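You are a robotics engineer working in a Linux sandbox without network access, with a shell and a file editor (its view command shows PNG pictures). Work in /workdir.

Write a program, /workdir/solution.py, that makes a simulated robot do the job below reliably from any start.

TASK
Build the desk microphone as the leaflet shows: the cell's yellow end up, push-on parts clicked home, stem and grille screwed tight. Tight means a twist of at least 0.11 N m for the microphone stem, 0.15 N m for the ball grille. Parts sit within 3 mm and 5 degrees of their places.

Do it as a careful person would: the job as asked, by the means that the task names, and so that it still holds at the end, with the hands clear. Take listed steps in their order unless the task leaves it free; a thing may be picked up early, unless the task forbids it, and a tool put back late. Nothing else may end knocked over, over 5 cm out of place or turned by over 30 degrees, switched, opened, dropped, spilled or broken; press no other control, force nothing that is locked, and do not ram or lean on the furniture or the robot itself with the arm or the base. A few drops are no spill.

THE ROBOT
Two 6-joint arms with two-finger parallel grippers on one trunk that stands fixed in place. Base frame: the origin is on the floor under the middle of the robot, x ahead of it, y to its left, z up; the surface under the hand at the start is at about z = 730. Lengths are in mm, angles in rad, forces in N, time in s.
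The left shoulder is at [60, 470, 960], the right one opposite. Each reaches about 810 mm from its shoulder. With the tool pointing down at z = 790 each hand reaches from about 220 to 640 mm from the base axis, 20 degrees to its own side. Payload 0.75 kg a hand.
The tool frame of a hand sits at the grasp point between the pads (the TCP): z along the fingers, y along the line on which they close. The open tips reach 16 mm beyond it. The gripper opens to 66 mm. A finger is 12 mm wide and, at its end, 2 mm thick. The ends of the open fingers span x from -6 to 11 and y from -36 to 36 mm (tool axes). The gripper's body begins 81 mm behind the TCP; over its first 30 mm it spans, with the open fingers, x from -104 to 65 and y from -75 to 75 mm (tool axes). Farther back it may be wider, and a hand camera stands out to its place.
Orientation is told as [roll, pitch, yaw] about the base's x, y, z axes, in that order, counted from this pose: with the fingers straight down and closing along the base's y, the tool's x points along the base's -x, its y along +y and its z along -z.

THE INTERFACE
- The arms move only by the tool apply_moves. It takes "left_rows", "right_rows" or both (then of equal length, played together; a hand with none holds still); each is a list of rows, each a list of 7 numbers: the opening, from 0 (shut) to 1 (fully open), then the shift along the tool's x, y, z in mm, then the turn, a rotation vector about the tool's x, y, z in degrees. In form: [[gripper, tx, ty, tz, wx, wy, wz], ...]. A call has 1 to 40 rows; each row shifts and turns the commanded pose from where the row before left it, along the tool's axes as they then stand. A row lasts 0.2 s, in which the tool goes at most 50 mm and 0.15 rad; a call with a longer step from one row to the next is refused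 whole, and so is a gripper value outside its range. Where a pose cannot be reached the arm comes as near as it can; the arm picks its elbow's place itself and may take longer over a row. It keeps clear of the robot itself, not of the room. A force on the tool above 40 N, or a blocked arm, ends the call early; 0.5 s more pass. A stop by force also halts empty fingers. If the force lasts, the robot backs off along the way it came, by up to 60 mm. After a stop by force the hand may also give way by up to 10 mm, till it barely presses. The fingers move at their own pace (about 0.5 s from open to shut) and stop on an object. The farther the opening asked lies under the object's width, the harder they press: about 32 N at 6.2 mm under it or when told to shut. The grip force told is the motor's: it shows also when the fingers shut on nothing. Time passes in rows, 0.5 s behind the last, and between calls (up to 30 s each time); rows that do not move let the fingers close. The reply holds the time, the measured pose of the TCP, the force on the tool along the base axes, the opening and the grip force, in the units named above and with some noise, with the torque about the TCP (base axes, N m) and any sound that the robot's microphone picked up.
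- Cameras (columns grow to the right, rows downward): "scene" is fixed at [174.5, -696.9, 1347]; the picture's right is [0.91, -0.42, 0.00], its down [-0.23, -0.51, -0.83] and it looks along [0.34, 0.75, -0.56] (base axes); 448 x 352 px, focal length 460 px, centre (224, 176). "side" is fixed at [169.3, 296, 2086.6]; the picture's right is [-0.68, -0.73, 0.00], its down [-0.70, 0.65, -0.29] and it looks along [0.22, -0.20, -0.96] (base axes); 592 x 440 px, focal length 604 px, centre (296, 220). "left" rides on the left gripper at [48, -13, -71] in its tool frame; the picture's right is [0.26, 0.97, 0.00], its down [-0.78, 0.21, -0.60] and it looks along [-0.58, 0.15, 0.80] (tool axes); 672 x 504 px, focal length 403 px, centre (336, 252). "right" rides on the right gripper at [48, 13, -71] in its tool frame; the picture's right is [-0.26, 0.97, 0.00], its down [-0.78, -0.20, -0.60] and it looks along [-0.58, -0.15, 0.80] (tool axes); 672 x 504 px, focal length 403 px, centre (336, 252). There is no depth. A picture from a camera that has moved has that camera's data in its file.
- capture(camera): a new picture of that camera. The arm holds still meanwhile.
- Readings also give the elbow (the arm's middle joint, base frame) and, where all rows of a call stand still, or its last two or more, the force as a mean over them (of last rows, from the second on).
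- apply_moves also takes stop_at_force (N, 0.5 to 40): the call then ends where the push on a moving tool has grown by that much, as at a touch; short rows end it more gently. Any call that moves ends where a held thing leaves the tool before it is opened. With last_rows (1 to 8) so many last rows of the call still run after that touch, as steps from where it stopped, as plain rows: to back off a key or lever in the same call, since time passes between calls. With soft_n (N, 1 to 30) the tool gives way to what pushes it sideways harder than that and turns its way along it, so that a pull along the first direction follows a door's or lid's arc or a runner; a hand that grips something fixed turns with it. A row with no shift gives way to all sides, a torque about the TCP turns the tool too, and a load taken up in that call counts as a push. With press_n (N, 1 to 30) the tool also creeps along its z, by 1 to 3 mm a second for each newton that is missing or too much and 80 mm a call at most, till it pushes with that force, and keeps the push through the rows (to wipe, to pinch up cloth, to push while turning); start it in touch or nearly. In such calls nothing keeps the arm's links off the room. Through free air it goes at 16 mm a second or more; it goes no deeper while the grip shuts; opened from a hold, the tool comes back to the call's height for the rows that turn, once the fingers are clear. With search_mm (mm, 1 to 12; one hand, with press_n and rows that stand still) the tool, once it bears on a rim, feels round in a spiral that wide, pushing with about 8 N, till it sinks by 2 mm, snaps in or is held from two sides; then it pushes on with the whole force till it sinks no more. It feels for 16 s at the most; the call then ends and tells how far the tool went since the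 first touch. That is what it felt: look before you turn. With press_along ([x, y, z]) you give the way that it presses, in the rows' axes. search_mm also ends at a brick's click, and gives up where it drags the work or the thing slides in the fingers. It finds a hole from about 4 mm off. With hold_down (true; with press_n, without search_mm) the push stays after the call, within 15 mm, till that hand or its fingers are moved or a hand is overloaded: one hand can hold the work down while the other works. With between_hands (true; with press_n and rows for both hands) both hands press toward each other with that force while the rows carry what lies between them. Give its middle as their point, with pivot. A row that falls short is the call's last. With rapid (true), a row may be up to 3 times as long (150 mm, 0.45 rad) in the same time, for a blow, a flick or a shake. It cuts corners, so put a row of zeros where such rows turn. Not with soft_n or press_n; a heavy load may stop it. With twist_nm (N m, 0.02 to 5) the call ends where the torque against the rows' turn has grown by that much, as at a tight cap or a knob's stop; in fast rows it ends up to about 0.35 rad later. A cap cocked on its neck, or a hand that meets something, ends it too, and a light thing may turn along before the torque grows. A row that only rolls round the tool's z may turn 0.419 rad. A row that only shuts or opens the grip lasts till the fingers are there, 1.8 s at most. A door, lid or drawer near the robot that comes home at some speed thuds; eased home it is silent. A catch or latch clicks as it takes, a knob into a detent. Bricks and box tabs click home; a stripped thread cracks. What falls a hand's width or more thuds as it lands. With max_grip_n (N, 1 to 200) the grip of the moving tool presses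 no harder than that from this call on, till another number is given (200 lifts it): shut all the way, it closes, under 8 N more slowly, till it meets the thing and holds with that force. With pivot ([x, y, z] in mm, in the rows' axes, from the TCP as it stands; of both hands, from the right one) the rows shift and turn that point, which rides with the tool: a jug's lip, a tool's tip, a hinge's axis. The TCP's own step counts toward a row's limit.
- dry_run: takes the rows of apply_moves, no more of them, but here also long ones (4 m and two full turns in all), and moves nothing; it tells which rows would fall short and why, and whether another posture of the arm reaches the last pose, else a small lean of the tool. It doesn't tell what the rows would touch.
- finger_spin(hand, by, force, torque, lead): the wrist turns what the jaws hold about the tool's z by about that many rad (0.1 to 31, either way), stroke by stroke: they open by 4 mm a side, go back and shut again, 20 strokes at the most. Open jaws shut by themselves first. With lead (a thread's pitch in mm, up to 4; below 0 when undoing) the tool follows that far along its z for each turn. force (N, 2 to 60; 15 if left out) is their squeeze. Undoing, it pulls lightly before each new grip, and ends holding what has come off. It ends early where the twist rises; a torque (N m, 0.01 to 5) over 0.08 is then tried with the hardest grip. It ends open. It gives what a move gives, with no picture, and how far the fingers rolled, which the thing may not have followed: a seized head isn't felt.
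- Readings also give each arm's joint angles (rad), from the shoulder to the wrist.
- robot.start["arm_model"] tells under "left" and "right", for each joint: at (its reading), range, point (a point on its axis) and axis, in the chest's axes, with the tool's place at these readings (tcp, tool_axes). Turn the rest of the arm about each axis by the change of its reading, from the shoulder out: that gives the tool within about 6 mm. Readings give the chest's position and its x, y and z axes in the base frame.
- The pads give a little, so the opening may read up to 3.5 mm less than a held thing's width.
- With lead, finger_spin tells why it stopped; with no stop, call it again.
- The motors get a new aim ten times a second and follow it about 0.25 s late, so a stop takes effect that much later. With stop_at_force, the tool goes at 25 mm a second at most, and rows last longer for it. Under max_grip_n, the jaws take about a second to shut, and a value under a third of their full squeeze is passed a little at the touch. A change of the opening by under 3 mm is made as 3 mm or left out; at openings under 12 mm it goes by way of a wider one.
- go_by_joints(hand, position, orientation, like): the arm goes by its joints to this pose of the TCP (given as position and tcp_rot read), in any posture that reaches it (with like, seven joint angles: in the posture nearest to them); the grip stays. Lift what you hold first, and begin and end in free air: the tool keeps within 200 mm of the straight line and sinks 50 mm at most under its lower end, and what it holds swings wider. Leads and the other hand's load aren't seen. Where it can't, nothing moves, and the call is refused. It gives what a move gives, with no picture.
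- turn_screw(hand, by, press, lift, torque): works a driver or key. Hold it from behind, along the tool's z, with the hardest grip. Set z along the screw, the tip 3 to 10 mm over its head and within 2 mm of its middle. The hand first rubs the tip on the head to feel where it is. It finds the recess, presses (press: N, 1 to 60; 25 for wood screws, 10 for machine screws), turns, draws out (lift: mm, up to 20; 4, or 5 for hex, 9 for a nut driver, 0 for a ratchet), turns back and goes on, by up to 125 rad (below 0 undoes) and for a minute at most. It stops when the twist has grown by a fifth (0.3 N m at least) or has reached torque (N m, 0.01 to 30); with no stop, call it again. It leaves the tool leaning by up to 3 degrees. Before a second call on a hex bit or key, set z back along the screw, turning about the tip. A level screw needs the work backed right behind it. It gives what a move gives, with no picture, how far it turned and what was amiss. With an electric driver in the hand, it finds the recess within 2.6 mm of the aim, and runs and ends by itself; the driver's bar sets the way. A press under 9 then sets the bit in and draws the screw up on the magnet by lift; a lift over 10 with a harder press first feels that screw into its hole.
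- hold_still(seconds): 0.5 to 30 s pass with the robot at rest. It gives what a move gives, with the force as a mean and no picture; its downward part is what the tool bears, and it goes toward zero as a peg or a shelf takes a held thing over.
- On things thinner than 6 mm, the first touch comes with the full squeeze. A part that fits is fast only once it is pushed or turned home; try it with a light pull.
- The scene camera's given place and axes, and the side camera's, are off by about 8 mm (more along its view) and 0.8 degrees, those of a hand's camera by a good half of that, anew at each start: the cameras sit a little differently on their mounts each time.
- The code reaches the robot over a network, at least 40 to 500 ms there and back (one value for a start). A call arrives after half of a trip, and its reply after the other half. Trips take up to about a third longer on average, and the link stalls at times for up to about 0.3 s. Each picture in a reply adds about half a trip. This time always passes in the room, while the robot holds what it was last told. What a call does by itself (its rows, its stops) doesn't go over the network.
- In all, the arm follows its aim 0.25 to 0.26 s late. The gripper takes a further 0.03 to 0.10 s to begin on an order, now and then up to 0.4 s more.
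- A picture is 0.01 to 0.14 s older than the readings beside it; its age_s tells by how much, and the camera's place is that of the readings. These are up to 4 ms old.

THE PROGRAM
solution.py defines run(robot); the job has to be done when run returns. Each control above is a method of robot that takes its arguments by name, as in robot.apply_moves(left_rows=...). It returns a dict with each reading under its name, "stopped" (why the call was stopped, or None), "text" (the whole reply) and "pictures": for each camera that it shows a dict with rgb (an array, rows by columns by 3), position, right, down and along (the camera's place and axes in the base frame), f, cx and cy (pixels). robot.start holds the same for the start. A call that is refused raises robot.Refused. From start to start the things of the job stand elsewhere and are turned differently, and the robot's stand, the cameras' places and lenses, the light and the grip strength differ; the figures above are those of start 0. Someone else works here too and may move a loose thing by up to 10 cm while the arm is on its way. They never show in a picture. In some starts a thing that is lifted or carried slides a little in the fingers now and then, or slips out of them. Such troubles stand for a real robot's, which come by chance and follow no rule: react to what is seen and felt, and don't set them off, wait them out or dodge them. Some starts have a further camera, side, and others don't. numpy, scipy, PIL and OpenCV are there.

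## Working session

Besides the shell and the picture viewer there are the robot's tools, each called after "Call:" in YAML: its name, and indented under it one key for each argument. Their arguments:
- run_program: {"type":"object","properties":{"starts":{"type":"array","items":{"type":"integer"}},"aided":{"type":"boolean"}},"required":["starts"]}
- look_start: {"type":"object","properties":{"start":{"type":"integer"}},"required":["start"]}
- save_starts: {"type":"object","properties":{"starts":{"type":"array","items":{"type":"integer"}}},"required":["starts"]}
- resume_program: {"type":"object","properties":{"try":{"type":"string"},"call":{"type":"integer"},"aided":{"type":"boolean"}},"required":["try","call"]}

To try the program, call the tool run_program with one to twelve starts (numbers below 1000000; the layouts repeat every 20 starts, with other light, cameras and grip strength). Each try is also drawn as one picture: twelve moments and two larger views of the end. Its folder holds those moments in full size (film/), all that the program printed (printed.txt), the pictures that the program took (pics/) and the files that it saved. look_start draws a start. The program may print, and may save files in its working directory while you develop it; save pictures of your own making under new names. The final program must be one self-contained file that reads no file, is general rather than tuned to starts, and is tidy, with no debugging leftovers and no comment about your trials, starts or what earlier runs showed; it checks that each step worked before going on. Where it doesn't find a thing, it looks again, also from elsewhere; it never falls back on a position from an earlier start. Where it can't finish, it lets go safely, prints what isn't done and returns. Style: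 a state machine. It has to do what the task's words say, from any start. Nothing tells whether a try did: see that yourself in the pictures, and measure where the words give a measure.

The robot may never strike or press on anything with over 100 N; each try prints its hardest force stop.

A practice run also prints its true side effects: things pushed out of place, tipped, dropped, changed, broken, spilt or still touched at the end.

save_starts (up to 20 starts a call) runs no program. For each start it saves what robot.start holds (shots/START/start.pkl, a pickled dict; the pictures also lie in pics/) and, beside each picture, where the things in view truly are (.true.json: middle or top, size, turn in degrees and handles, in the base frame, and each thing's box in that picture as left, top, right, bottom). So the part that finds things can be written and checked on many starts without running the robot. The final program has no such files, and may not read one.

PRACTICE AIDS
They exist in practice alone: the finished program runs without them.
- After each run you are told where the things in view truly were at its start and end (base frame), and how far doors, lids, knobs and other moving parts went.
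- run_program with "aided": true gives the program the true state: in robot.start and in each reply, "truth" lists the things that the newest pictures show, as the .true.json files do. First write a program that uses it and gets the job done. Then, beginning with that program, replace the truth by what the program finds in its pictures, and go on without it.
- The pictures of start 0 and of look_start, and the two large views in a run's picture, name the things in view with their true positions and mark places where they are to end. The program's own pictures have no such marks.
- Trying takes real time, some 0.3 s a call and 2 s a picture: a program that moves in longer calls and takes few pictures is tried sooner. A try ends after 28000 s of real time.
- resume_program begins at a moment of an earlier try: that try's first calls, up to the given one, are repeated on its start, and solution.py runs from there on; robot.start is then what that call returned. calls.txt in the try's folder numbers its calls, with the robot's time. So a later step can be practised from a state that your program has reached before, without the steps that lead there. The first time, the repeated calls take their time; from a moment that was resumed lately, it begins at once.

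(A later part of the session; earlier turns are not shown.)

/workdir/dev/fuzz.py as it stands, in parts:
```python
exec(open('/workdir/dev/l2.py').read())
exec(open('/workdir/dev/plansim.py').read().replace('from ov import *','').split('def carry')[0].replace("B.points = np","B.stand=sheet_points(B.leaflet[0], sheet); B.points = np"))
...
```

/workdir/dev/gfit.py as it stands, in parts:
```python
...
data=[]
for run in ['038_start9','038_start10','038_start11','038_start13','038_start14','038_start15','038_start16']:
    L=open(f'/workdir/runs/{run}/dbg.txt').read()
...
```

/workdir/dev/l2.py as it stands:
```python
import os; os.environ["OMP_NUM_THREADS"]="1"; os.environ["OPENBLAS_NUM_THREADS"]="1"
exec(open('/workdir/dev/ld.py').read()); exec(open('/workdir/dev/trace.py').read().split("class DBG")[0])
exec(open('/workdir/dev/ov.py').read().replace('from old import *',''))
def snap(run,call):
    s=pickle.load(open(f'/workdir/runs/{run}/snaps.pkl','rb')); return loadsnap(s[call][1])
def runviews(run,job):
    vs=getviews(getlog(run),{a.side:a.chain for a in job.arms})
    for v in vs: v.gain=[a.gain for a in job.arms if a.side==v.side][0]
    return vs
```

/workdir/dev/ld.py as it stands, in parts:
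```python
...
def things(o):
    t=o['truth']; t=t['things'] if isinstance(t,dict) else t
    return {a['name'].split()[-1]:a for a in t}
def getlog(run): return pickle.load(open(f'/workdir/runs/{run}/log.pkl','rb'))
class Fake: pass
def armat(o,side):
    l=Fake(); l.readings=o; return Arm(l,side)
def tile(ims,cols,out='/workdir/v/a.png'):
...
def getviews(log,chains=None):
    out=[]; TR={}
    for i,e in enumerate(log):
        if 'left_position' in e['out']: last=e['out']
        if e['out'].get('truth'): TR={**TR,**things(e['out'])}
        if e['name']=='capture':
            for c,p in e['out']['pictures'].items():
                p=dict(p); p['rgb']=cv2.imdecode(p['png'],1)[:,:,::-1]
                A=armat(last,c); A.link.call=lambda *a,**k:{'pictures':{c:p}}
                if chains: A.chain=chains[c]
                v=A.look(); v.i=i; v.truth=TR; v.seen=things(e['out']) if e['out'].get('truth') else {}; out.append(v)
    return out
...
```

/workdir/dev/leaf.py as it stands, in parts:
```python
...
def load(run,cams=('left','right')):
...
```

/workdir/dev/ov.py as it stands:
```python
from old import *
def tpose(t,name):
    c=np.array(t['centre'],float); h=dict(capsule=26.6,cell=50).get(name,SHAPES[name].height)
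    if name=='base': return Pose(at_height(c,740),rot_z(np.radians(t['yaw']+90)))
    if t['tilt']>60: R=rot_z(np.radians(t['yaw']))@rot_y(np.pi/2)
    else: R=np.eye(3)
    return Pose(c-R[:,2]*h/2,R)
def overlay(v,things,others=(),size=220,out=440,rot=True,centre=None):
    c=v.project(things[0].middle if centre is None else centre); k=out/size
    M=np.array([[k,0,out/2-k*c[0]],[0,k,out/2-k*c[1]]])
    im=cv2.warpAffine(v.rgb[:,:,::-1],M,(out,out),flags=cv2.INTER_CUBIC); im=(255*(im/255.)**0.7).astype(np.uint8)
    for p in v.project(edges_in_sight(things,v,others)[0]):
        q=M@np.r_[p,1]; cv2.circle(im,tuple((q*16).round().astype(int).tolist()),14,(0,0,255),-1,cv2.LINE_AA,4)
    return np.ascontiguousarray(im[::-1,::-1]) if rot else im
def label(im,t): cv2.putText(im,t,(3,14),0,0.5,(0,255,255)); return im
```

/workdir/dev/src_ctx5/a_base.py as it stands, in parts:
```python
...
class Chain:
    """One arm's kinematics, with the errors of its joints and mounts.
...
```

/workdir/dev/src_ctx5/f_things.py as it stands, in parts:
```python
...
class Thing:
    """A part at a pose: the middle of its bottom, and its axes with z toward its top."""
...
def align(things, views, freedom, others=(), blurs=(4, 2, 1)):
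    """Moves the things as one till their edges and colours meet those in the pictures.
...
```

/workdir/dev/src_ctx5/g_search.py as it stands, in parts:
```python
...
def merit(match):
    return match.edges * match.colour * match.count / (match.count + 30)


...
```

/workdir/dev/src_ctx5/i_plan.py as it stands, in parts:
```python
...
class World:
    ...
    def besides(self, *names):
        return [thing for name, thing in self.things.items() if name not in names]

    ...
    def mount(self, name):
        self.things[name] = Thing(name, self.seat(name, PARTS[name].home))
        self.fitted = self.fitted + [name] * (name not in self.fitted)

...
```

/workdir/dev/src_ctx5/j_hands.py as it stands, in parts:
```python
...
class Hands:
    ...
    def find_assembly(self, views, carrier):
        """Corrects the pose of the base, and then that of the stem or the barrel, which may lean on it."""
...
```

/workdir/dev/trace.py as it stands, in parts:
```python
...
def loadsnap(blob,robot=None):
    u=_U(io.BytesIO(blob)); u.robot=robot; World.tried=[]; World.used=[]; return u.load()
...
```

View /workdir/v/a.png

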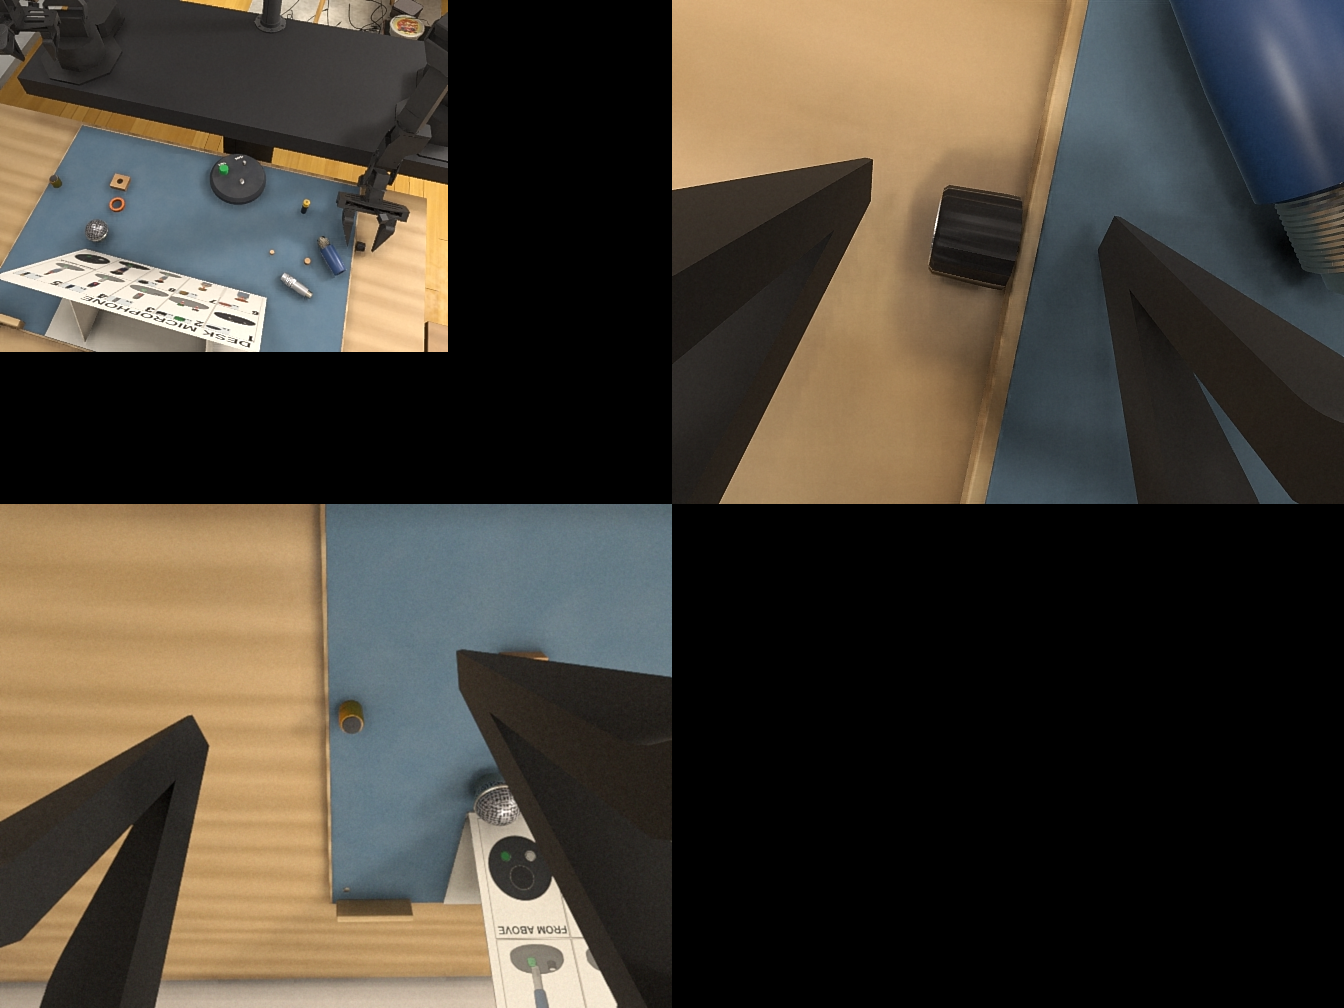

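```bash
cd /workdir; cat src/g_search.py; for r in 043_start79 042_start79 041_start59; do echo "#### $r"; awk '/== fetch knob/{p=1} /== offer knob/{p=0} p' runs/$r/dbg.txt | grep -v "search [^k]\|align x\|== \(choose\|identify\|survey\|recover\|carry\)" | cut -c1-170 | head -24; done
```

```text
# ------------------------------------------------------------------ search

TRUNK_FRONT, TRUNK_LEVELS = 175.0, (780.0, 800.0, 820.0, 842.0)
LEAST_MERIT = {"base": 0.25, "cap": 0.22, "knob": 0.2, "stem": 0.12, "barrel": 0.13,
               "cell": 0.22, "ring": 0.22, "capsule": 0.17, "grille": 0.12}
GRID_STEP = 4.0
GRID = np.stack(np.meshgrid(np.arange(160, 720, GRID_STEP), np.arange(-600, 600, GRID_STEP), indexing="ij"), -1)


def grid_cell(points):
    cells = np.round((points[..., :2] - GRID[0, 0]) / GRID_STEP).astype(int)
    return tuple(np.moveaxis(np.clip(cells, 0, np.array(GRID.shape[:2]) - 1), -1, 0))


def lifted(places, z):
    return np.concatenate([places[..., :2], np.broadcast_to(z, places.shape[:-1])[..., None]], -1)


def seen_as(materials, views, points):
    """For each view: whether it shows these points in the colour of one of the materials."""
    pixels = [view.project(points) for view in views]
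    return np.array([view.shows(uv) & (np.max([view.likeness(uv, m) for m in materials], 0) > 0.5)
                     for view, uv in zip(views, pixels)])


class Board:
    """What stays put: the mat's outline, the wooden fittings on it, the leaflet and the robot's trunk."""

    def __init__(self, views, leaflet):
        self.leaflet = leaflet
        bare = cv2.morphologyEx(seen_as([MAT], views, lifted(GRID, BOARD_Z)).any(0).astype(np.uint8),
                                cv2.MORPH_OPEN, np.ones((2, 2)), anchor=(0, 0))
        _, labels, areas, _ = cv2.connectedComponentsWithStats(cv2.dilate(bare, np.ones((5, 5))))
        mat = (bare > 0) & (labels == 1 + np.argmax(areas[1:, cv2.CC_STAT_AREA]))
        inside = cv2.fillConvexPoly(bare * 0, cv2.convexHull(cv2.findNonZero(mat.astype(np.uint8))), 1)
        self.inset = GRID_STEP * (cv2.distanceTransform(inside, cv2.DIST_L2, 5)
                                  - cv2.distanceTransform(1 - inside, cv2.DIST_L2, 5))
        places = GRID[(self.inset > 12) & ~mat & ~self.behind_leaflet(GRID, 15)]
        columns = lifted(places[:, None] + np.zeros((8, 1)), BOARD_Z + 4.0 * np.arange(8))
        solid = np.cumprod(~seen_as([MAT], views, columns).any(0), 1) > 0
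        votes = [seen_as(materials, views, columns[:, 1]).sum(0) for materials in ([WOOD], PART_MATERIALS)]
        wooden = votes[0] > votes[1]
        self.fittings = columns[wooden][solid[wooden]]
        sheet = np.stack(np.meshgrid(np.arange(-225, 226, 15) - leaflet[1], np.arange(0, 301, 15)), -1).reshape(-1, 2)
        sheet = sheet_points(leaflet[0], sheet)
        self.stand = np.vstack([sheet, lifted(sheet[-31:] + 100 * EX, BOARD_Z)])
        trunk = list(itertools.product([TRUNK_FRONT], range(-600, 601, 15), TRUNK_LEVELS))
        self.points = np.vstack([self.fittings, self.stand, trunk])

    def behind_leaflet(self, points, margin):
        offset = points[..., :2] - self.leaflet
        return (offset[..., 0] > -margin) & (np.abs(offset[..., 1]) < LEAFLET_SIZE[0] / 2 + margin)

    def level(self, points):
        return np.where(self.inset[grid_cell(points)] > -2 * GRID_STEP, BOARD_Z, TABLE_Z)


def attitudes(name):
    """The ways a part can rest: its axes, and the height of its middle over the ground."""
    shape, lying = SHAPES[name], np.radians(75 if name == "grille" else 90)
    count = 1 if name == "base" else 2 if name in ("stem", "barrel", "ring", "grille") else 3
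    for tilt in (0, lying, np.pi)[:count]:
        lift = np.max((shape.outline - (0, shape.height / 2)) @ (np.sin(tilt), -np.cos(tilt)))
        for yaw in np.radians(range(0, 360, 15)) if tilt == lying else [0]:
            yield rot_z(yaw) @ rot_y(tilt), lift


def resting_freedom(thing, shift, rise):
    """The likely errors in the pose of a thing that rests on something level."""
    freedom, axis = np.diag(vec(shift, shift, rise, 0, 0, shift / 30)), thing.pose.R[:, 2]
    if abs(axis[2]) < 0.5:
        freedom[3, 3:] = np.cross(UP, axis) * (0.03 if thing.name == "grille" else 0.01)
        return freedom[[0, 1, 2, 3, 5]]
    return freedom[[0, 1, 2, 5] if thing.name == "base" else [0, 1, 2]]


def leaning_freedom(thing, shift, play):
    """The likely errors in the pose of a thing that may lean about its foot."""
    lever = thing.middle - thing.point(2)
    return np.vstack([np.eye(3, 6) * shift, *(play * np.r_[np.cross(axis, lever), axis] for axis in (EX, EY))])


def merit(match):
    return match.edges * match.colour * match.count / (match.count + 30)


def prominence(shape, R, middles, views):
    """How well a shape's colours, and not those around it, show with its middle at each of these points."""
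    points, normals, materials = shape.skin(70)
    weights, sums = np.bincount(materials)[materials] ** -0.5, np.zeros((2, 2, len(middles)))
    for view in views:
        near = np.flatnonzero((np.abs(view.project(middles) - view.centre) < view.centre + 40).all(-1))
        facing = unit(view.eye.p - middles[near]) @ R @ normals.T
        for tally, push, weight in zip(sums, (0, 6), (facing, 0.35 - np.abs(facing))):
            place, point = np.nonzero(weight > 0)
            offsets = (points + normals * push - UP * shape.height / 2) @ R.T
            uv = view.project(middles[near[place]] + offsets[point])
            weight = weight[place, point] * weights[point] * view.shows(uv)
            tally += [np.bincount(near[place], w, len(middles))
                      for w in (weight * view.likeness(uv, materials[point]), weight)]
    inside, around = sums[:, 0] / (sums[:, 1] + vec(0.05, 0.002)[:, None] * weights.sum())
    return inside - 0.7 * around + 0.1 * (R[2, 2] > 0.9)


def candidates(name, views, grounds, most):
    """The distinct poses at these points of the ground in which the part stands out best: `most` of each attitude."""
    shape, found, chosen = SHAPES[name], [], {1: [], 0: [], -1: []}
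    coarse = grounds[(grounds[:, :2] % (2 * GRID_STEP) == 0).all(1)]
    for R, lift in attitudes(name):
        best = coarse[np.argsort(-prominence(shape, R, coarse + UP * lift, views))[:12]]
        middles = grounds[(np.abs(grounds[:, None] - best) <= GRID_STEP).all(2).any(1)] + UP * lift
        found += [(score, middle, R) for score, middle in zip(prominence(shape, R, middles, views), middles)
                  if score > 0.2]
    for _, middle, R in sorted(found, key=lambda entry: -entry[0]):
        alike = chosen[round(R[2, 2])]
        if len(alike) < most and all(norm(middle - other.middle) > shape.radius or R[:, 2] @ other.pose.R[:, 2] < 0.8
                                     for other in alike):
            alike.append(Thing(name, Pose(middle - R[:, 2] * shape.height / 2, R)))
    return sum(chosen.values(), [])


def turn_to_match(things, views, pivot):
    """Turns the base, with what is fitted on it, about a point till its colours are met best."""
    def colour(yaw):
        for thing, start in zip(things, starts):
            thing.pose = start
            thing.move(pivot, vec(0, 0, 0, 0, 0, yaw))
        skins = [(view, *skin_in_sight(things, view, [])) for view in views]
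        return sum(view.likeness(view.project(points), materials) @ weights
                   for view, points, materials, weights in skins) / (sum(skin[3].sum() for skin in skins) + 1e-6)

    starts = [thing.pose for thing in things]
    colour(max(np.radians(range(0, 360, 5)), key=colour))


def likely_grounds(name, views, board, others):
    """The points of the mat, the table or the base's top over which the part's colours show."""
    grounds, shape = lifted(GRID, board.level(GRID)), SHAPES[name]
    own = seen_as(set(shape.materials), views, grounds + UP * min(shape.radius, shape.height) * 0.8).sum(0)
    shown = np.sum([view.shows(view.project(grounds)) for view in views], 0)
    likely = cv2.dilate((3 * own > shown).astype(np.uint8), np.ones((9, 9) if name == "ring" else (3, 3))) > 0
    likely &= ~board.behind_leaflet(GRID, 8) & (board.inset > -130) & (GRID[..., 0] > GRID[board.inset > 0, 0].min())
    for base in (other for other in others if other.name == "base"):
        gap = norm(GRID - base.pose.p[:2]) - base.shape.radius
        grounds[gap < -7, 2] = base.point(base.shape.height)[2]
        likely = (gap < -7) | likely & (gap > 7)
    return grounds[likely]


def without(solids, views):
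    """Copies of the views in which these clouds of points are masked."""
    views = [copy.copy(view) for view in views]
    for view, points in itertools.product(views, solids):
        ahead = (points - view.eye.p) @ view.eye.R[:, 2] > 40
        if ahead.any():
            view.cover(points[ahead])
    return views


def search(name, views, board, others, guess=None, reach=np.inf, rigour=1.0):
    """Looks for a resting part, within reach of where it is guessed to be; None if nothing matches."""
    def rate(thing, shift, blurs):
        match = align([thing], views, resting_freedom(thing, shift, 2), others, blurs)
        levels = vec(board.level(thing.middle), BOARD_Z, BOARD_Z + SHAPES["base"].height)
        afloat = np.abs(skin_of([thing], 400)[0][:, 2].min() - levels).min()
        upright = thing.pose.R[2, 2]
        expected = guess is not None and abs(upright - guess.pose.R[2, 2]) < 0.3
        return merit(match) * (1 + 0.15 * upright + 0.2 * expected) / (1 + (max(0, afloat - 2.5) / 5) ** 2)

    unexplained = without([board.stand, *(skin_of([other], 200)[0] for other in others)], views)
    grounds = likely_grounds(name, unexplained, board, others)
    if guess:
        grounds = grounds[norm((grounds - guess.middle)[:, :2]) < reach]
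    low = grounds[:, 2] <= BOARD_Z
    things = candidates(name, unexplained, grounds[low], 4) + candidates(name, views, grounds[~low], 1)
    things += [Thing(name, guess.pose)] if guess else []
    things = sorted(things, key=lambda thing: -rate(thing, 3.5, (4, 2, 1.5)))[:3]
    for thing in [thing for thing in things if abs(thing.pose.R[2, 2]) < 0.5][:1]:
        things.append(Thing(name, thing.pose))
        things[-1].move(thing.middle, vec(0, 0, 0, 0, 0, np.pi))
    rating, best = max(((rate(thing, 1.5, (2, 1)), thing) for thing in things),
                       key=lambda entry: entry[0], default=(0, None))
    return best if rating > rigour * LEAST_MERIT[name] else None
#### 043_start79
 341 == fetch knob t=513
 341   plan knob left cost 6.1 lean 28 open 38 q [0.06 0.47 2.26 1.08 0.57 0.79] (2.5s)
 346   search knob [370.8 343.9 739.8] ax [-0.029  1.    -0.002] e0.44 c0.96 n160 m0.36 true [375. 342. 741.] tilt 90 yaw 2.0 
 358   lower l to [370.8 344.4 739.8] miss [-0.4 -0.5 -1.6] n10 trim [ 5.4 -3.1  0.1 -2.7 -5.7  6.8] F[-0.1 -0.2 -1.8] w38.0 
 359   shut l knob at [371.2 344.3 738.2] F[-0.6  0.6 -0.1] w20.0 grip 33.1 
 360   align(hand) x1 knob [4.4 0.1 8.6] ax [-0.881  0.008 -0.472] moved [ 0.4  0.1 -1. ] e0.45 c1.00 n85 m0.34 true [ 6.9 -4.1  8.3] 
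 360   align(hand) x1 knob [4.6 0.  8.1] ax [-0.876  0.004 -0.483] moved [ 0.6  0.  -1.5] e0.52 c1.00 n88 m0.39 true [ 6.9 -4.1  8.3] 
 362   DROP knob 15
 364   !! TROUBLE dropped on purpose @ 
 391   search knob [379.1 370.1 737.4] ax [ 0.  0. -1.] e0.66 c0.89 n157 m0.50 true [383. 368. 738.] tilt 180 yaw 104.0 (4.3s)
 391 == fetch knob t=582
 391   plan knob left cost 15.0 lean 40 open 38 q [0.12 0.82 1.6  0.33 1.38 0.25] 
 397   search knob [378.7 370.7 736.5] ax [ 0.  0. -1.] e0.54 c0.91 n188 m0.42 true [383. 368. 738.] tilt 180 yaw 104.0 
 413   lower l to [378.7 370.7 736. ] miss [ 0.3 -0.6  0.5] n14 trim [ 0.3 -1.3 -0.7  4.7 11.7  0.1] F[-4.8  2.3  9. ] w37.7 
 414   shut l knob at [379.8 368.  736.4] F[-4.6  0.3  9. ] w20.9 grip 32.7 
 415   align(hand) x1 knob [ 4.   0.2 11.7] ax [-0.657 -0.001  0.754] moved [0.6 0.2 0.1] e0.57 c0.98 n133 m0.45 true [ 3.4 -3.2  8.3] 
 415   align(hand) x1 knob [ 3.9  0.2 11.8] ax [-0.661  0.     0.75 ] moved [0.5 0.2 0.2] e0.56 c0.98 n133 m0.45 true [ 3.4 -3.2  8.3] 
 416   dest lay [364.  144.  752.9] cost 13.0 slant -139 
 416 == set_down knob t=638
 418   align(hand) x1 knob [ 4.   0.2 11.6] ax [-0.657 -0.     0.754] moved [ 0.   0.1 -0.1] e0.52 c0.98 n133 m0.41 true [6.5 3.5 9.6] 
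 418   align(hand) x1 knob [ 3.8  0.3 13.5] ax [-0.602  0.001  0.798] moved [-0.1  0.2  1.7] e0.48 c0.99 n132 m0.38 true [6.5 3.5 9.6] 
 427   lower l to [364.  144.  758.1] miss [ 0.1  0.1 -0.3] n9 trim [ 1.1 -1.3 -0.6  5.  12.6 -5.6] F[-1.7 -0.1  1.3] w20.9 
 432   push l 4N miss [0.3 0.1 7.4] n5 clicks 1 F[-2.   2.  15.4] w20.9 
 435 == fetch knob t=659
#### 042_start79
 349 == fetch knob t=515
 349   plan knob left cost 7.0 lean 40 open 38 q [ 0.65  0.47  2.56 -2.26  0.61 -0.12] (2.3s)
 351   SHORT clock: 523.1
left_position: [266.6, 392.0, 881.4]
left_tcp_rot: [0.099, 0.644, -2.899]
left_ft_force: [1.9, -2.3, 0.1]
left_wrist_torque: [-0.03, 0.04, 0.14]
left_width: 66.1
left_grasp_force: 0.1
lef 
 351   !! TROUBLE the left arm did not get where it was sent @ sweep < travel < inspect < fetch
 379   search knob NONE 0.23551335762651146 true [375. 342. 741.] tilt 90 yaw 2.0 (4.7s)
 379 == fetch knob t=564
 379   plan knob left cost 7.0 lean 40 open 38 q [ 0.65  0.47  2.56 -2.26  0.61 -0.12] (2.3s)
 382   SHORT clock: 602.6
left_position: [265.8, 405.9, 882.1]
left_tcp_rot: [0.117, 0.646, -2.812]
left_ft_force: [1.0, -1.2, 0.4]
left_wrist_torque: [-0.01, 0.03, 0.1]
left_width: 66.1
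left_grasp_force: 0.1
left 
 382   !! TROUBLE the left arm did not get where it was sent @ sweep < travel < inspect < fetch
 410   search knob [370.3 342.6 740. ] ax [-1.     0.006  0.001] e0.38 c0.82 n134 m0.25 true [375. 342. 741.] tilt 90 yaw 2.0 (4.5s)
#### 041_start59
 270 == fetch knob t=439
 270   plan knob left cost 0.8 lean 20 open 38 q [ 0.44  0.6   1.86 -0.06  1.   -0.27] 
 275   search knob [371.4 344.2 739.8] ax [-0.045  0.999  0.001] e0.47 c0.69 n154 m0.27 true [374. 342. 741.] tilt 90 yaw 2.0 
 275 == fetch knob t=445
 275   plan knob left cost 12.6 lean 0 open 38 q [ 0.37  0.44  2.15  0.08  0.54 -1.18] (2.5s)
 280   search knob [371.8 344.2 739.7] ax [-0.036  0.999  0.008] e0.56 c0.87 n152 m0.41 true [374. 342. 741.] tilt 90 yaw 2.0 
 289   lower l to [371.7 344.7 739.7] miss [-0.3  0.5  0.4] n7 trim [-1.8 -7.   2.2  1.   7.4  4.4] F[-1.3  0.4  1.4] w38.1 
 290   shut l knob at [371.6 345.1 740.1] F[0.  0.3 1.8] w20.0 grip 32.9 
 291   align(hand) x1 knob [ 1.5  0.7 10.4] ax [ 1.    -0.    -0.005] moved [-0.6  0.7 -0.7] e0.58 c0.96 n92 m0.42 true [-0.3  2.6  8.4] 
 291   align(hand) x1 knob [1.9 0.6 9.6] ax [ 1.     0.    -0.002] moved [-0.2  0.6 -1.5] e0.61 c0.97 n92 m0.45 true [-0.3  2.6  8.4] 
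 292   DROP knob 0
 294   !! TROUBLE dropped on purpose @ 
 321   search knob [382.7 364.8 740.5] ax [0. 0. 1.] e0.58 c0.62 n183 m0.31 true [386. 363. 738.] tilt 180 yaw -20.0 (3.7s)
 321 == fetch knob t=508
 321   plan knob left cost 0.8 lean 20 open 38 q [ 0.38  0.61  1.85 -0.08  1.   -0.32] 
 327   search knob [382.3 364.2 745.4] ax [0. 0. 1.] e0.44 c0.61 n187 m0.23 true [386. 363. 738.] tilt 180 yaw -20.0 
 336   lower l to [382.3 364.2 745.9] miss [-0.4  0.6 -0.1] n7 trim [-1.1 -1.7 -2.2  0.2  1.1  4.3] F[-1.5  1.  -0.1] w38.1 
 337   shut l knob at [382.4 364.6 745.6] F[ 2.2 -0.5  0.2] w19.6 grip 33.4 
 338   align(hand) x1 knob [ 3.6 -0.2 11.1] ax [ 0.338  0.003 -0.941] moved [ 0.8 -0.2  0.2] e0.32 c0.58 n119 m0.15 true [-2.3  0.9 15.7] 
 338   align(hand) x1 knob [ 3.  -0.2 12.1] ax [ 0.373  0.005 -0.928] moved [ 0.2 -0.2  1.2] e0.35 c0.61 n124 m0.17 true [-2.3  0.9 15.7] 
 339   dest seat [242.1  61.1 776. ] cost 0.7 slant 20 
 516 == fetch knob t=826
 516   plan knob left cost 0.8 lean 20 open 38 q [ 0.85  0.88  1.23 -0.16  1.29 -0.64] 
 521   search knob [404.3 155.2 747.1] ax [ 0.  0. -1.] e0.52 c0.61 n137 m0.26 true [407. 153. 748.] tilt 180 yaw -84.0 
```

```bash
cd /workdir; awk '$1>=222{printf "%s%s", (($4=="capture")?"C":($4=="go_by_joints")?" <"$1"G> ":sprintf(" %.1f",$2-p)), ""; if($1%20==0) printf "\n[%d]",$1; } {p=$2}' runs/049_start117/calls.txt
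```

```text
 3.9C 1.7C 2.5 1.6 0.8 0.9 0.8 0.8 0.8 0.9 0.8 0.8 0.8 0.9 1.0C 1.6
[240] 5.6C 1.7C 2.4 0.8 0.9 0.8 0.8 0.8 0.9 0.8 0.8 0.8 1.1 1.0 1.5C 1.2 0.9
[260] 0.8 1.0 1.9 0.8 0.8 1.3 2.0 0.8 0.8 1.1 1.8 0.8 0.9 1.0 <275G>  6.0C 1.5 0.9 0.8
[280] 0.8 1.0 0.8 1.4 1.5 1.4 1.3 2.6C 1.7C 2.7 1.7 0.8 0.8 0.8 0.9 0.8 0.8 0.9
[300] 0.8 1.0C 1.5 2.1C 1.5C 1.8 0.9 1.0 1.7 1.9 0.9 0.8 1.4 1.1 <318G>  4.6 0.9
[320] 3.4C 3.8C 2.9C 2.5C 1.9C 2.0 1.2 3.5C 3.7C 2.9C 2.5C
[340] 1.9C 31.9 0.9 4.3C 1.7C 1.6 1.6 0.8 0.8 0.9 0.8 0.8 0.8 1.1 1.6 1.7 1.2
[360] 1.4 1.0 1.4 1.1 1.6C 1.7C 5.4 0.8 4.1C 1.7C 6.4 0.8 4.7C 1.8C
[380] 2.2 1.6 0.9 1.1 0.8 0.8 0.8 0.9 0.8 0.8 0.8 0.9 0.9 1.0C 1.7 1.7C 1.7C
[400] 2.2 0.8 0.8 5.4C 1.9 0.8 0.8 0.9 0.8 0.8 1.3 1.0 1.4 1.2 3.7C 1.7C 3.0
[420] 1.6 0.8 0.9 0.8 0.8 0.9 0.8 0.9 1.0C 2.4 1.1 0.9 0.8 0.8 1.2 <437G>  2.8C 3.5
[440]C 2.9C 2.6C 1.9C 2.2 0.8 3.3C 3.5C 2.9C 2.5C 1.9C 32.1
[460] 0.9 3.4C 1.7C 3.4 1.4 1.0 0.9 0.8 0.8 0.9 0.8 0.8 0.9 0.8 1.0 0.8 0.9 0.8
[480] 1.5C 1.8 3.3C 1.4 0.9 0.8 0.8 0.9 0.8 0.8 0.9 0.8 0.9 0.8 0.8 0.9 1.0 1.0
[500] 1.4 1.3 4.3C 1.8C 1.5 1.5 0.8 0.8 0.9 0.8 0.8 0.9 0.8 1.0 1.7 1.6 1.6 1.7
[520] 1.6 1.6 1.0 1.0 1.1 1.4 1.0 1.7C 1.7C 1.5 0.8 1.7 3.6 0.8 0.9 1.6 1.4
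```

Call:
resume_program:
  try: "049_start117"
  call: 270

```text
start 117: the program ran to its end; ended at 407 s after 3 calls; force stops 1, the hardest at 40 N; side effects: mic talk is still touched; picture: runs/053_start117/film.png
truly, at the start (base frame, mm): microphone cell middle [335.0, 12.0, 765.0], turned 163.0 degrees; channel colour ring middle [501.0, -388.0, 745.0], turned -66.0 degrees; gain wheel knob middle [526.0, 166.0, 748.0], turned -60.0 degrees; talk button cap middle [317.0, -81.0, 748.0], turned 135.0 degrees; microphone stem middle [447.0, 238.0, 750.0], turned 39.0 degrees; microphone barrel middle [413.0, 169.0, 756.0], turned -43.0 degrees; ball grille middle [375.0, -224.0, 768.0], turned -100.0 degrees; microphone capsule middle [299.0, -39.0, 753.0], turned -105.0 degrees; microphone base middle [423.0, -100.0, 758.0], turned -90.0 degrees; microphone work board middle [478.0, -100.0, 750.0], turned -90.0 degrees; microphone leaflet middle [642.0, -100.0, 873.0], turned -90.0 degrees
truly, at the end (base frame, mm): microphone cell middle [277.0, 217.0, 765.0], turned 163.0 degrees; channel colour ring middle [501.0, -388.0, 745.0], turned -66.0 degrees; gain wheel knob middle [526.0, 166.0, 748.0], turned -60.0 degrees; talk button cap middle [305.0, -32.0, 795.0], turned 133.0 degrees; microphone stem middle [449.0, 236.0, 750.0], turned -51.0 degrees; microphone barrel middle [402.0, 157.0, 756.0], turned -133.0 degrees; ball grille middle [375.0, -224.0, 768.0], turned -100.0 degrees; microphone capsule middle [254.0, -84.0, 753.0], turned -74.0 degrees; microphone base middle [291.0, -3.0, 772.0], turned -26.0 degrees; microphone work board middle [478.0, -100.0, 750.0], turned -90.0 degrees; microphone leaflet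 middle [642.0, -100.0, 873.0], turned -90.0 degrees
stopped None
clock 406.6
left_position [254.2, 418.5, 1017.2]
left_tcp_rot [0.003, -0.004, -0.218]
left_ft_force [-1.3, 0.6, -0.2]
left_wrist_torque [0.05, 0.07, 0.09]
left_width 65.3
left_grasp_force 0.1
left_joint angles [0.264, -0.522, 0.0, 2.203, -0.005, 1.459, 0.045]
left_elbow [-34.1, 495.9, 1250.2]
right_position [298.5, -25.0, 806.0]
right_tcp_rot [0.279, 0.341, 2.728]
right_ft_force [1.6, 1.1, -9.4]
right_wrist_torque [0.26, -0.03, 0.03]
right_width 20.5
right_grasp_force 32.8
right_joint angles [1.201, 0.937, 0.0, 0.983, -0.314, 1.532, -1.417]
right_elbow [160.1, -212.0, 1089.0]
right joints allow a turn about the tool's z of [4.363, -1.571]
chest position [0.2, -0.1, 960.0]
chest axes [[1.0, 0.0, -0.0001], [0.0, 1.0, 0.0001], [0.0001, -0.0001, 1.0]]
stops so far 3, the hardest at 40 N
None
```

Call:
resume_program:
  try: "049_start117"
  call: 312

```text
start 117: the program ran to its end; ended at 459 s after 3 calls; force stops 0; side effects: none; picture: runs/054_start117/film.png
truly, at the start (base frame, mm): microphone cell middle [335.0, 12.0, 765.0], turned 163.0 degrees; channel colour ring middle [501.0, -388.0, 745.0], turned -66.0 degrees; gain wheel knob middle [526.0, 166.0, 748.0], turned -60.0 degrees; talk button cap middle [317.0, -81.0, 748.0], turned 135.0 degrees; microphone stem middle [447.0, 238.0, 750.0], turned 39.0 degrees; microphone barrel middle [413.0, 169.0, 756.0], turned -43.0 degrees; ball grille middle [375.0, -224.0, 768.0], turned -100.0 degrees; microphone capsule middle [299.0, -39.0, 753.0], turned -105.0 degrees; microphone base middle [423.0, -100.0, 758.0], turned -90.0 degrees; microphone work board middle [478.0, -100.0, 750.0], turned -90.0 degrees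; microphone leaflet middle [642.0, -100.0, 873.0], turned -90.0 degrees
truly, at the end (base frame, mm): microphone cell middle [277.0, 217.0, 765.0], turned 163.0 degrees; channel colour ring middle [501.0, -388.0, 745.0], turned -66.0 degrees; gain wheel knob middle [526.0, 166.0, 748.0], turned -60.0 degrees; talk button cap middle [319.0, -6.0, 810.0], turned -53.0 degrees; microphone stem middle [449.0, 236.0, 750.0], turned -51.0 degrees; microphone barrel middle [402.0, 157.0, 756.0], turned -133.0 degrees; ball grille middle [375.0, -224.0, 768.0], turned -100.0 degrees; microphone capsule middle [267.0, -97.0, 753.0], turned -86.0 degrees; microphone base middle [326.0, 21.0, 782.0], turned -65.0 degrees; microphone work board middle [478.0, -100.0, 750.0], turned -90.0 degrees; microphone leaflet middle [642.0, -100.0, 873.0], turned -90.0 degrees
stopped None
clock 458.4
left_position [254.9, 418.2, 1017.5]
left_tcp_rot [0.003, -0.01, -0.218]
left_ft_force [0.0, 0.7, 0.3]
left_wrist_torque [0.02, 0.07, 0.06]
left_width 65.3
left_grasp_force 0.1
left_joint angles [0.264, -0.524, 0.0, 2.203, -0.003, 1.454, 0.045]
left_elbow [-35.1, 495.9, 1250.2]
right_position [323.3, -1.3, 828.7]
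right_tcp_rot [-0.086, 0.096, 0.284]
right_ft_force [7.6, 13.7, -23.2]
right_wrist_torque [0.03, -0.1, -0.01]
right_width 20.5
right_grasp_force 32.8
right_joint angles [1.056, 0.902, 0.0, 0.913, 0.007, 1.456, 0.766]
right_elbow [194.1, -233.0, 1099.0]
right joints allow a turn about the tool's z of [2.269, -3.84]
chest position [0.2, -0.0, 960.0]
chest axes [[1.0, 0.0, -0.0002], [0.0, 1.0, 0.0], [0.0002, 0.0, 1.0]]
stops so far 4, the hardest at 40 N
None
```

Call:
resume_program:
  try: "049_start117"
  call: 431

```text
start 117: the program ran to its end; ended at 652 s after 3 calls; force stops 1, the hardest at 40 N; side effects: none; picture: runs/055_start117/film.png
truly, at the start (base frame, mm): microphone cell middle [335.0, 12.0, 765.0], turned 163.0 degrees; channel colour ring middle [501.0, -388.0, 745.0], turned -66.0 degrees; gain wheel knob middle [526.0, 166.0, 748.0], turned -60.0 degrees; talk button cap middle [317.0, -81.0, 748.0], turned 135.0 degrees; microphone stem middle [447.0, 238.0, 750.0], turned 39.0 degrees; microphone barrel middle [413.0, 169.0, 756.0], turned -43.0 degrees; ball grille middle [375.0, -224.0, 768.0], turned -100.0 degrees; microphone capsule middle [299.0, -39.0, 753.0], turned -105.0 degrees; microphone base middle [423.0, -100.0, 758.0], turned -90.0 degrees; microphone work board middle [478.0, -100.0, 750.0], turned -90.0 degrees; microphone leaflet middle [642.0, -100.0, 873.0], turned -90.0 degrees
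truly, at the end (base frame, mm): microphone cell middle [230.0, 221.0, 765.0], turned 174.0 degrees; channel colour ring middle [501.0, -388.0, 745.0], turned -66.0 degrees; gain wheel knob middle [526.0, 166.0, 748.0], turned -60.0 degrees; talk button cap middle [337.0, 254.0, 773.0], turned 57.0 degrees; microphone stem middle [449.0, 236.0, 751.0], turned -51.0 degrees; microphone barrel middle [422.0, 170.0, 756.0], turned 45.0 degrees; ball grille middle [375.0, -224.0, 768.0], turned -100.0 degrees; microphone capsule middle [267.0, -97.0, 753.0], turned -86.0 degrees; microphone base middle [313.0, 226.0, 758.0], turned 90.0 degrees; microphone work board middle [478.0, -100.0, 750.0], turned -90.0 degrees
stopped stopped in row 3 (left hand): the held thing left the tool; the commanded pose is now the measured one
clock 651.1
left_position [345.2, 249.1, 834.4]
left_tcp_rot [0.01, 0.021, -0.726]
left_ft_force [-0.1, 0.5, -0.3]
left_wrist_torque [0.0, -0.05, 0.09]
left_width 0.0
left_grasp_force 25.5
left_joint angles [0.665, 0.278, 0.0, 2.014, -0.014, 0.871, -0.052]
left_elbow [169.9, 383.9, 1232.2]
right_position [246.0, -421.9, 1023.5]
right_tcp_rot [0.0, 0.0, 0.288]
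right_ft_force [0.8, 0.7, -0.7]
right_wrist_torque [0.0, 0.02, -0.03]
right_width 65.3
right_grasp_force 0.0
right_joint angles [0.253, -0.553, 0.0, 2.203, 0.0, 1.494, -0.037]
right_elbow [-42.9, -497.0, 1247.0]
left joints allow a turn about the tool's z of [2.967, -2.967]
chest position [0.1, -0.0, 960.0]
chest axes [[1.0, 0.0, 0.0], [0.0, 1.0, 0.0], [0.0, 0.0, 1.0]]
stops so far 5, the hardest at 40 N
stopped in row 3 (left hand) the held thing left the tool; the commanded pose is now the measured one
None
```

```bash
cd /workdir; cat > /tmp/h16.py <<'E'
exec(open('/workdir/dev/l2.py').read())
import re
names=list(PARTS); res={n:[[],[]] for n in names}
for run in ['050_start119','046_start105','046_start66','046_start62','045_start105','039_start17','039_start18','039_start20','039_start23','039_start28','039_start41','038_start13','038_start14','038_start15','038_start16']:
    S=pickle.load(open(f'/workdir/runs/{run}/snaps.pkl','rb')); log=getlog(run); views=None
    for call,(st,blob) in sorted(S.items()):
        if st!='check': continue
        job=loadsnap(blob); w=job.world; name=job.name
        if views is None: views=runviews(run,job)
        vs=[v for v in views if v.i>call][:2]
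        try: job.hands.find_assembly(vs,name if name in("stem","barrel") else PARTS[name].carrier)
        except Trouble: continue
        def test(n):
            t=Thing(n,w.things[n].pose); m=align([t],vs,np.diag([1.0,1.0,4.0,0,0,0])[:3],w.besides(n)); return round(merit(m),2)
        res[name][0].append(test(name))
        k=names.index(name)+1
        if k<8:
            n=names[k]; w.things.pop(n,None); w.mount(n); res[n][1].append(test(n))
    del views
for n in names: print(n,LEAST_MERIT[n],'present',sorted(res[n][0])[:6],'absent',sorted(res[n][1])[-6:])
E
time python /tmp/h16.py 2>&1 | sed 's/np.float64//g;s/[()]//g'
```

```text
Traceback most recent call last:
  File "/tmp/h16.py", line 9, in <module>
    if views is None: views=runviewsrun,job
                            ~~~~~~~~^^^^^^^^^
  File "<string>", line 7, in runviews
  File "<string>", line 24, in getviews
  File "<string>", line 10, in armat
  File "/workdir/src/b_arm.py", line 44, in __init__
    self.read.camera = relativeself.pose, camera_poselink.readings["pictures"][side]
                                                       ~~~~~~~~~~~~~~~~~~~~~~~~~^^^^^^
KeyError: 'left'
real	0m1.076s
user	0m0.668s
sys	0m0.257s
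```

```bash
cd /workdir; python - <<'E'
s=open('/workdir/dev/ld.py').read()
s=s.replace("""    l=Fake(); l.readings=o; return Arm(l,side)""","""    l=Fake(); l.readings=dict(o,pictures={side:dict(position=EX,right=EX,down=EY,along=UP)}); A=Arm(l,side)
    A.read.camera=Chain(side).camera
    if start and side in start.get('pictures',{}): l2=Fake(); l2.readings=start; A.read.camera=Arm(l2,side).read.camera
    return A""").replace("def armat(o,side):","def armat(o,side,start=None):").replace("A=armat(last,c);","A=armat(last,c,log[0]['out']);")
s=s.replace("""            for c,p in e['out']['pictures'].items():
""","""            for c,p in e['out']['pictures'].items():
                if c not in('left','right'): continue
""")
open('/workdir/dev/ld.py','w').write(s)
E
time python /tmp/h16.py 2>&1 | sed 's/np.float64//g'
```

```text
cap 0.22 present [(0.52), (0.56), (0.58), (0.59), (0.59), (0.6)] absent []
knob 0.2 present [(0.44), (0.45), (0.45), (0.46), (0.46), (0.47)] absent [(0.02), (0.02), (0.03), (0.03), (0.03), (0.04)]
stem 0.12 present [(0.33), (0.34), (0.35), (0.36), (0.37), (0.37)] absent [(0.05), (0.05), (0.05), (0.06), (0.06), (0.07)]
barrel 0.13 present [(0.24), (0.24), (0.27), (0.27), (0.28), (0.29)] absent [(0.0), (0.0), (0.0), (0.0), (0.0), (0.0)]
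cell 0.22 present [(0.34), (0.36), (0.38), (0.38), (0.4), (0.41)] absent [(0.0), (0.0), (0.0), (0.02), (0.02), (0.03)]
ring 0.22 present [(0.46), (0.51), (0.53), (0.53), (0.54), (0.54)] absent [(0.0), (0.0), (0.0), (0.0), (0.0), (0.0)]
capsule 0.17 present [(0.4), (0.41), (0.41), (0.41), (0.41), (0.41)] absent [(0.01), (0.01), (0.01), (0.01), (0.01), (0.01)]
grille 0.12 present [(0.3), (0.31), (0.32), (0.32), (0.32), (0.32)] absent [(0.02), (0.02), (0.02), (0.02), (0.02), (0.02)]
real	2m25.991s
user	2m23.882s
sys	0m1.742s
```

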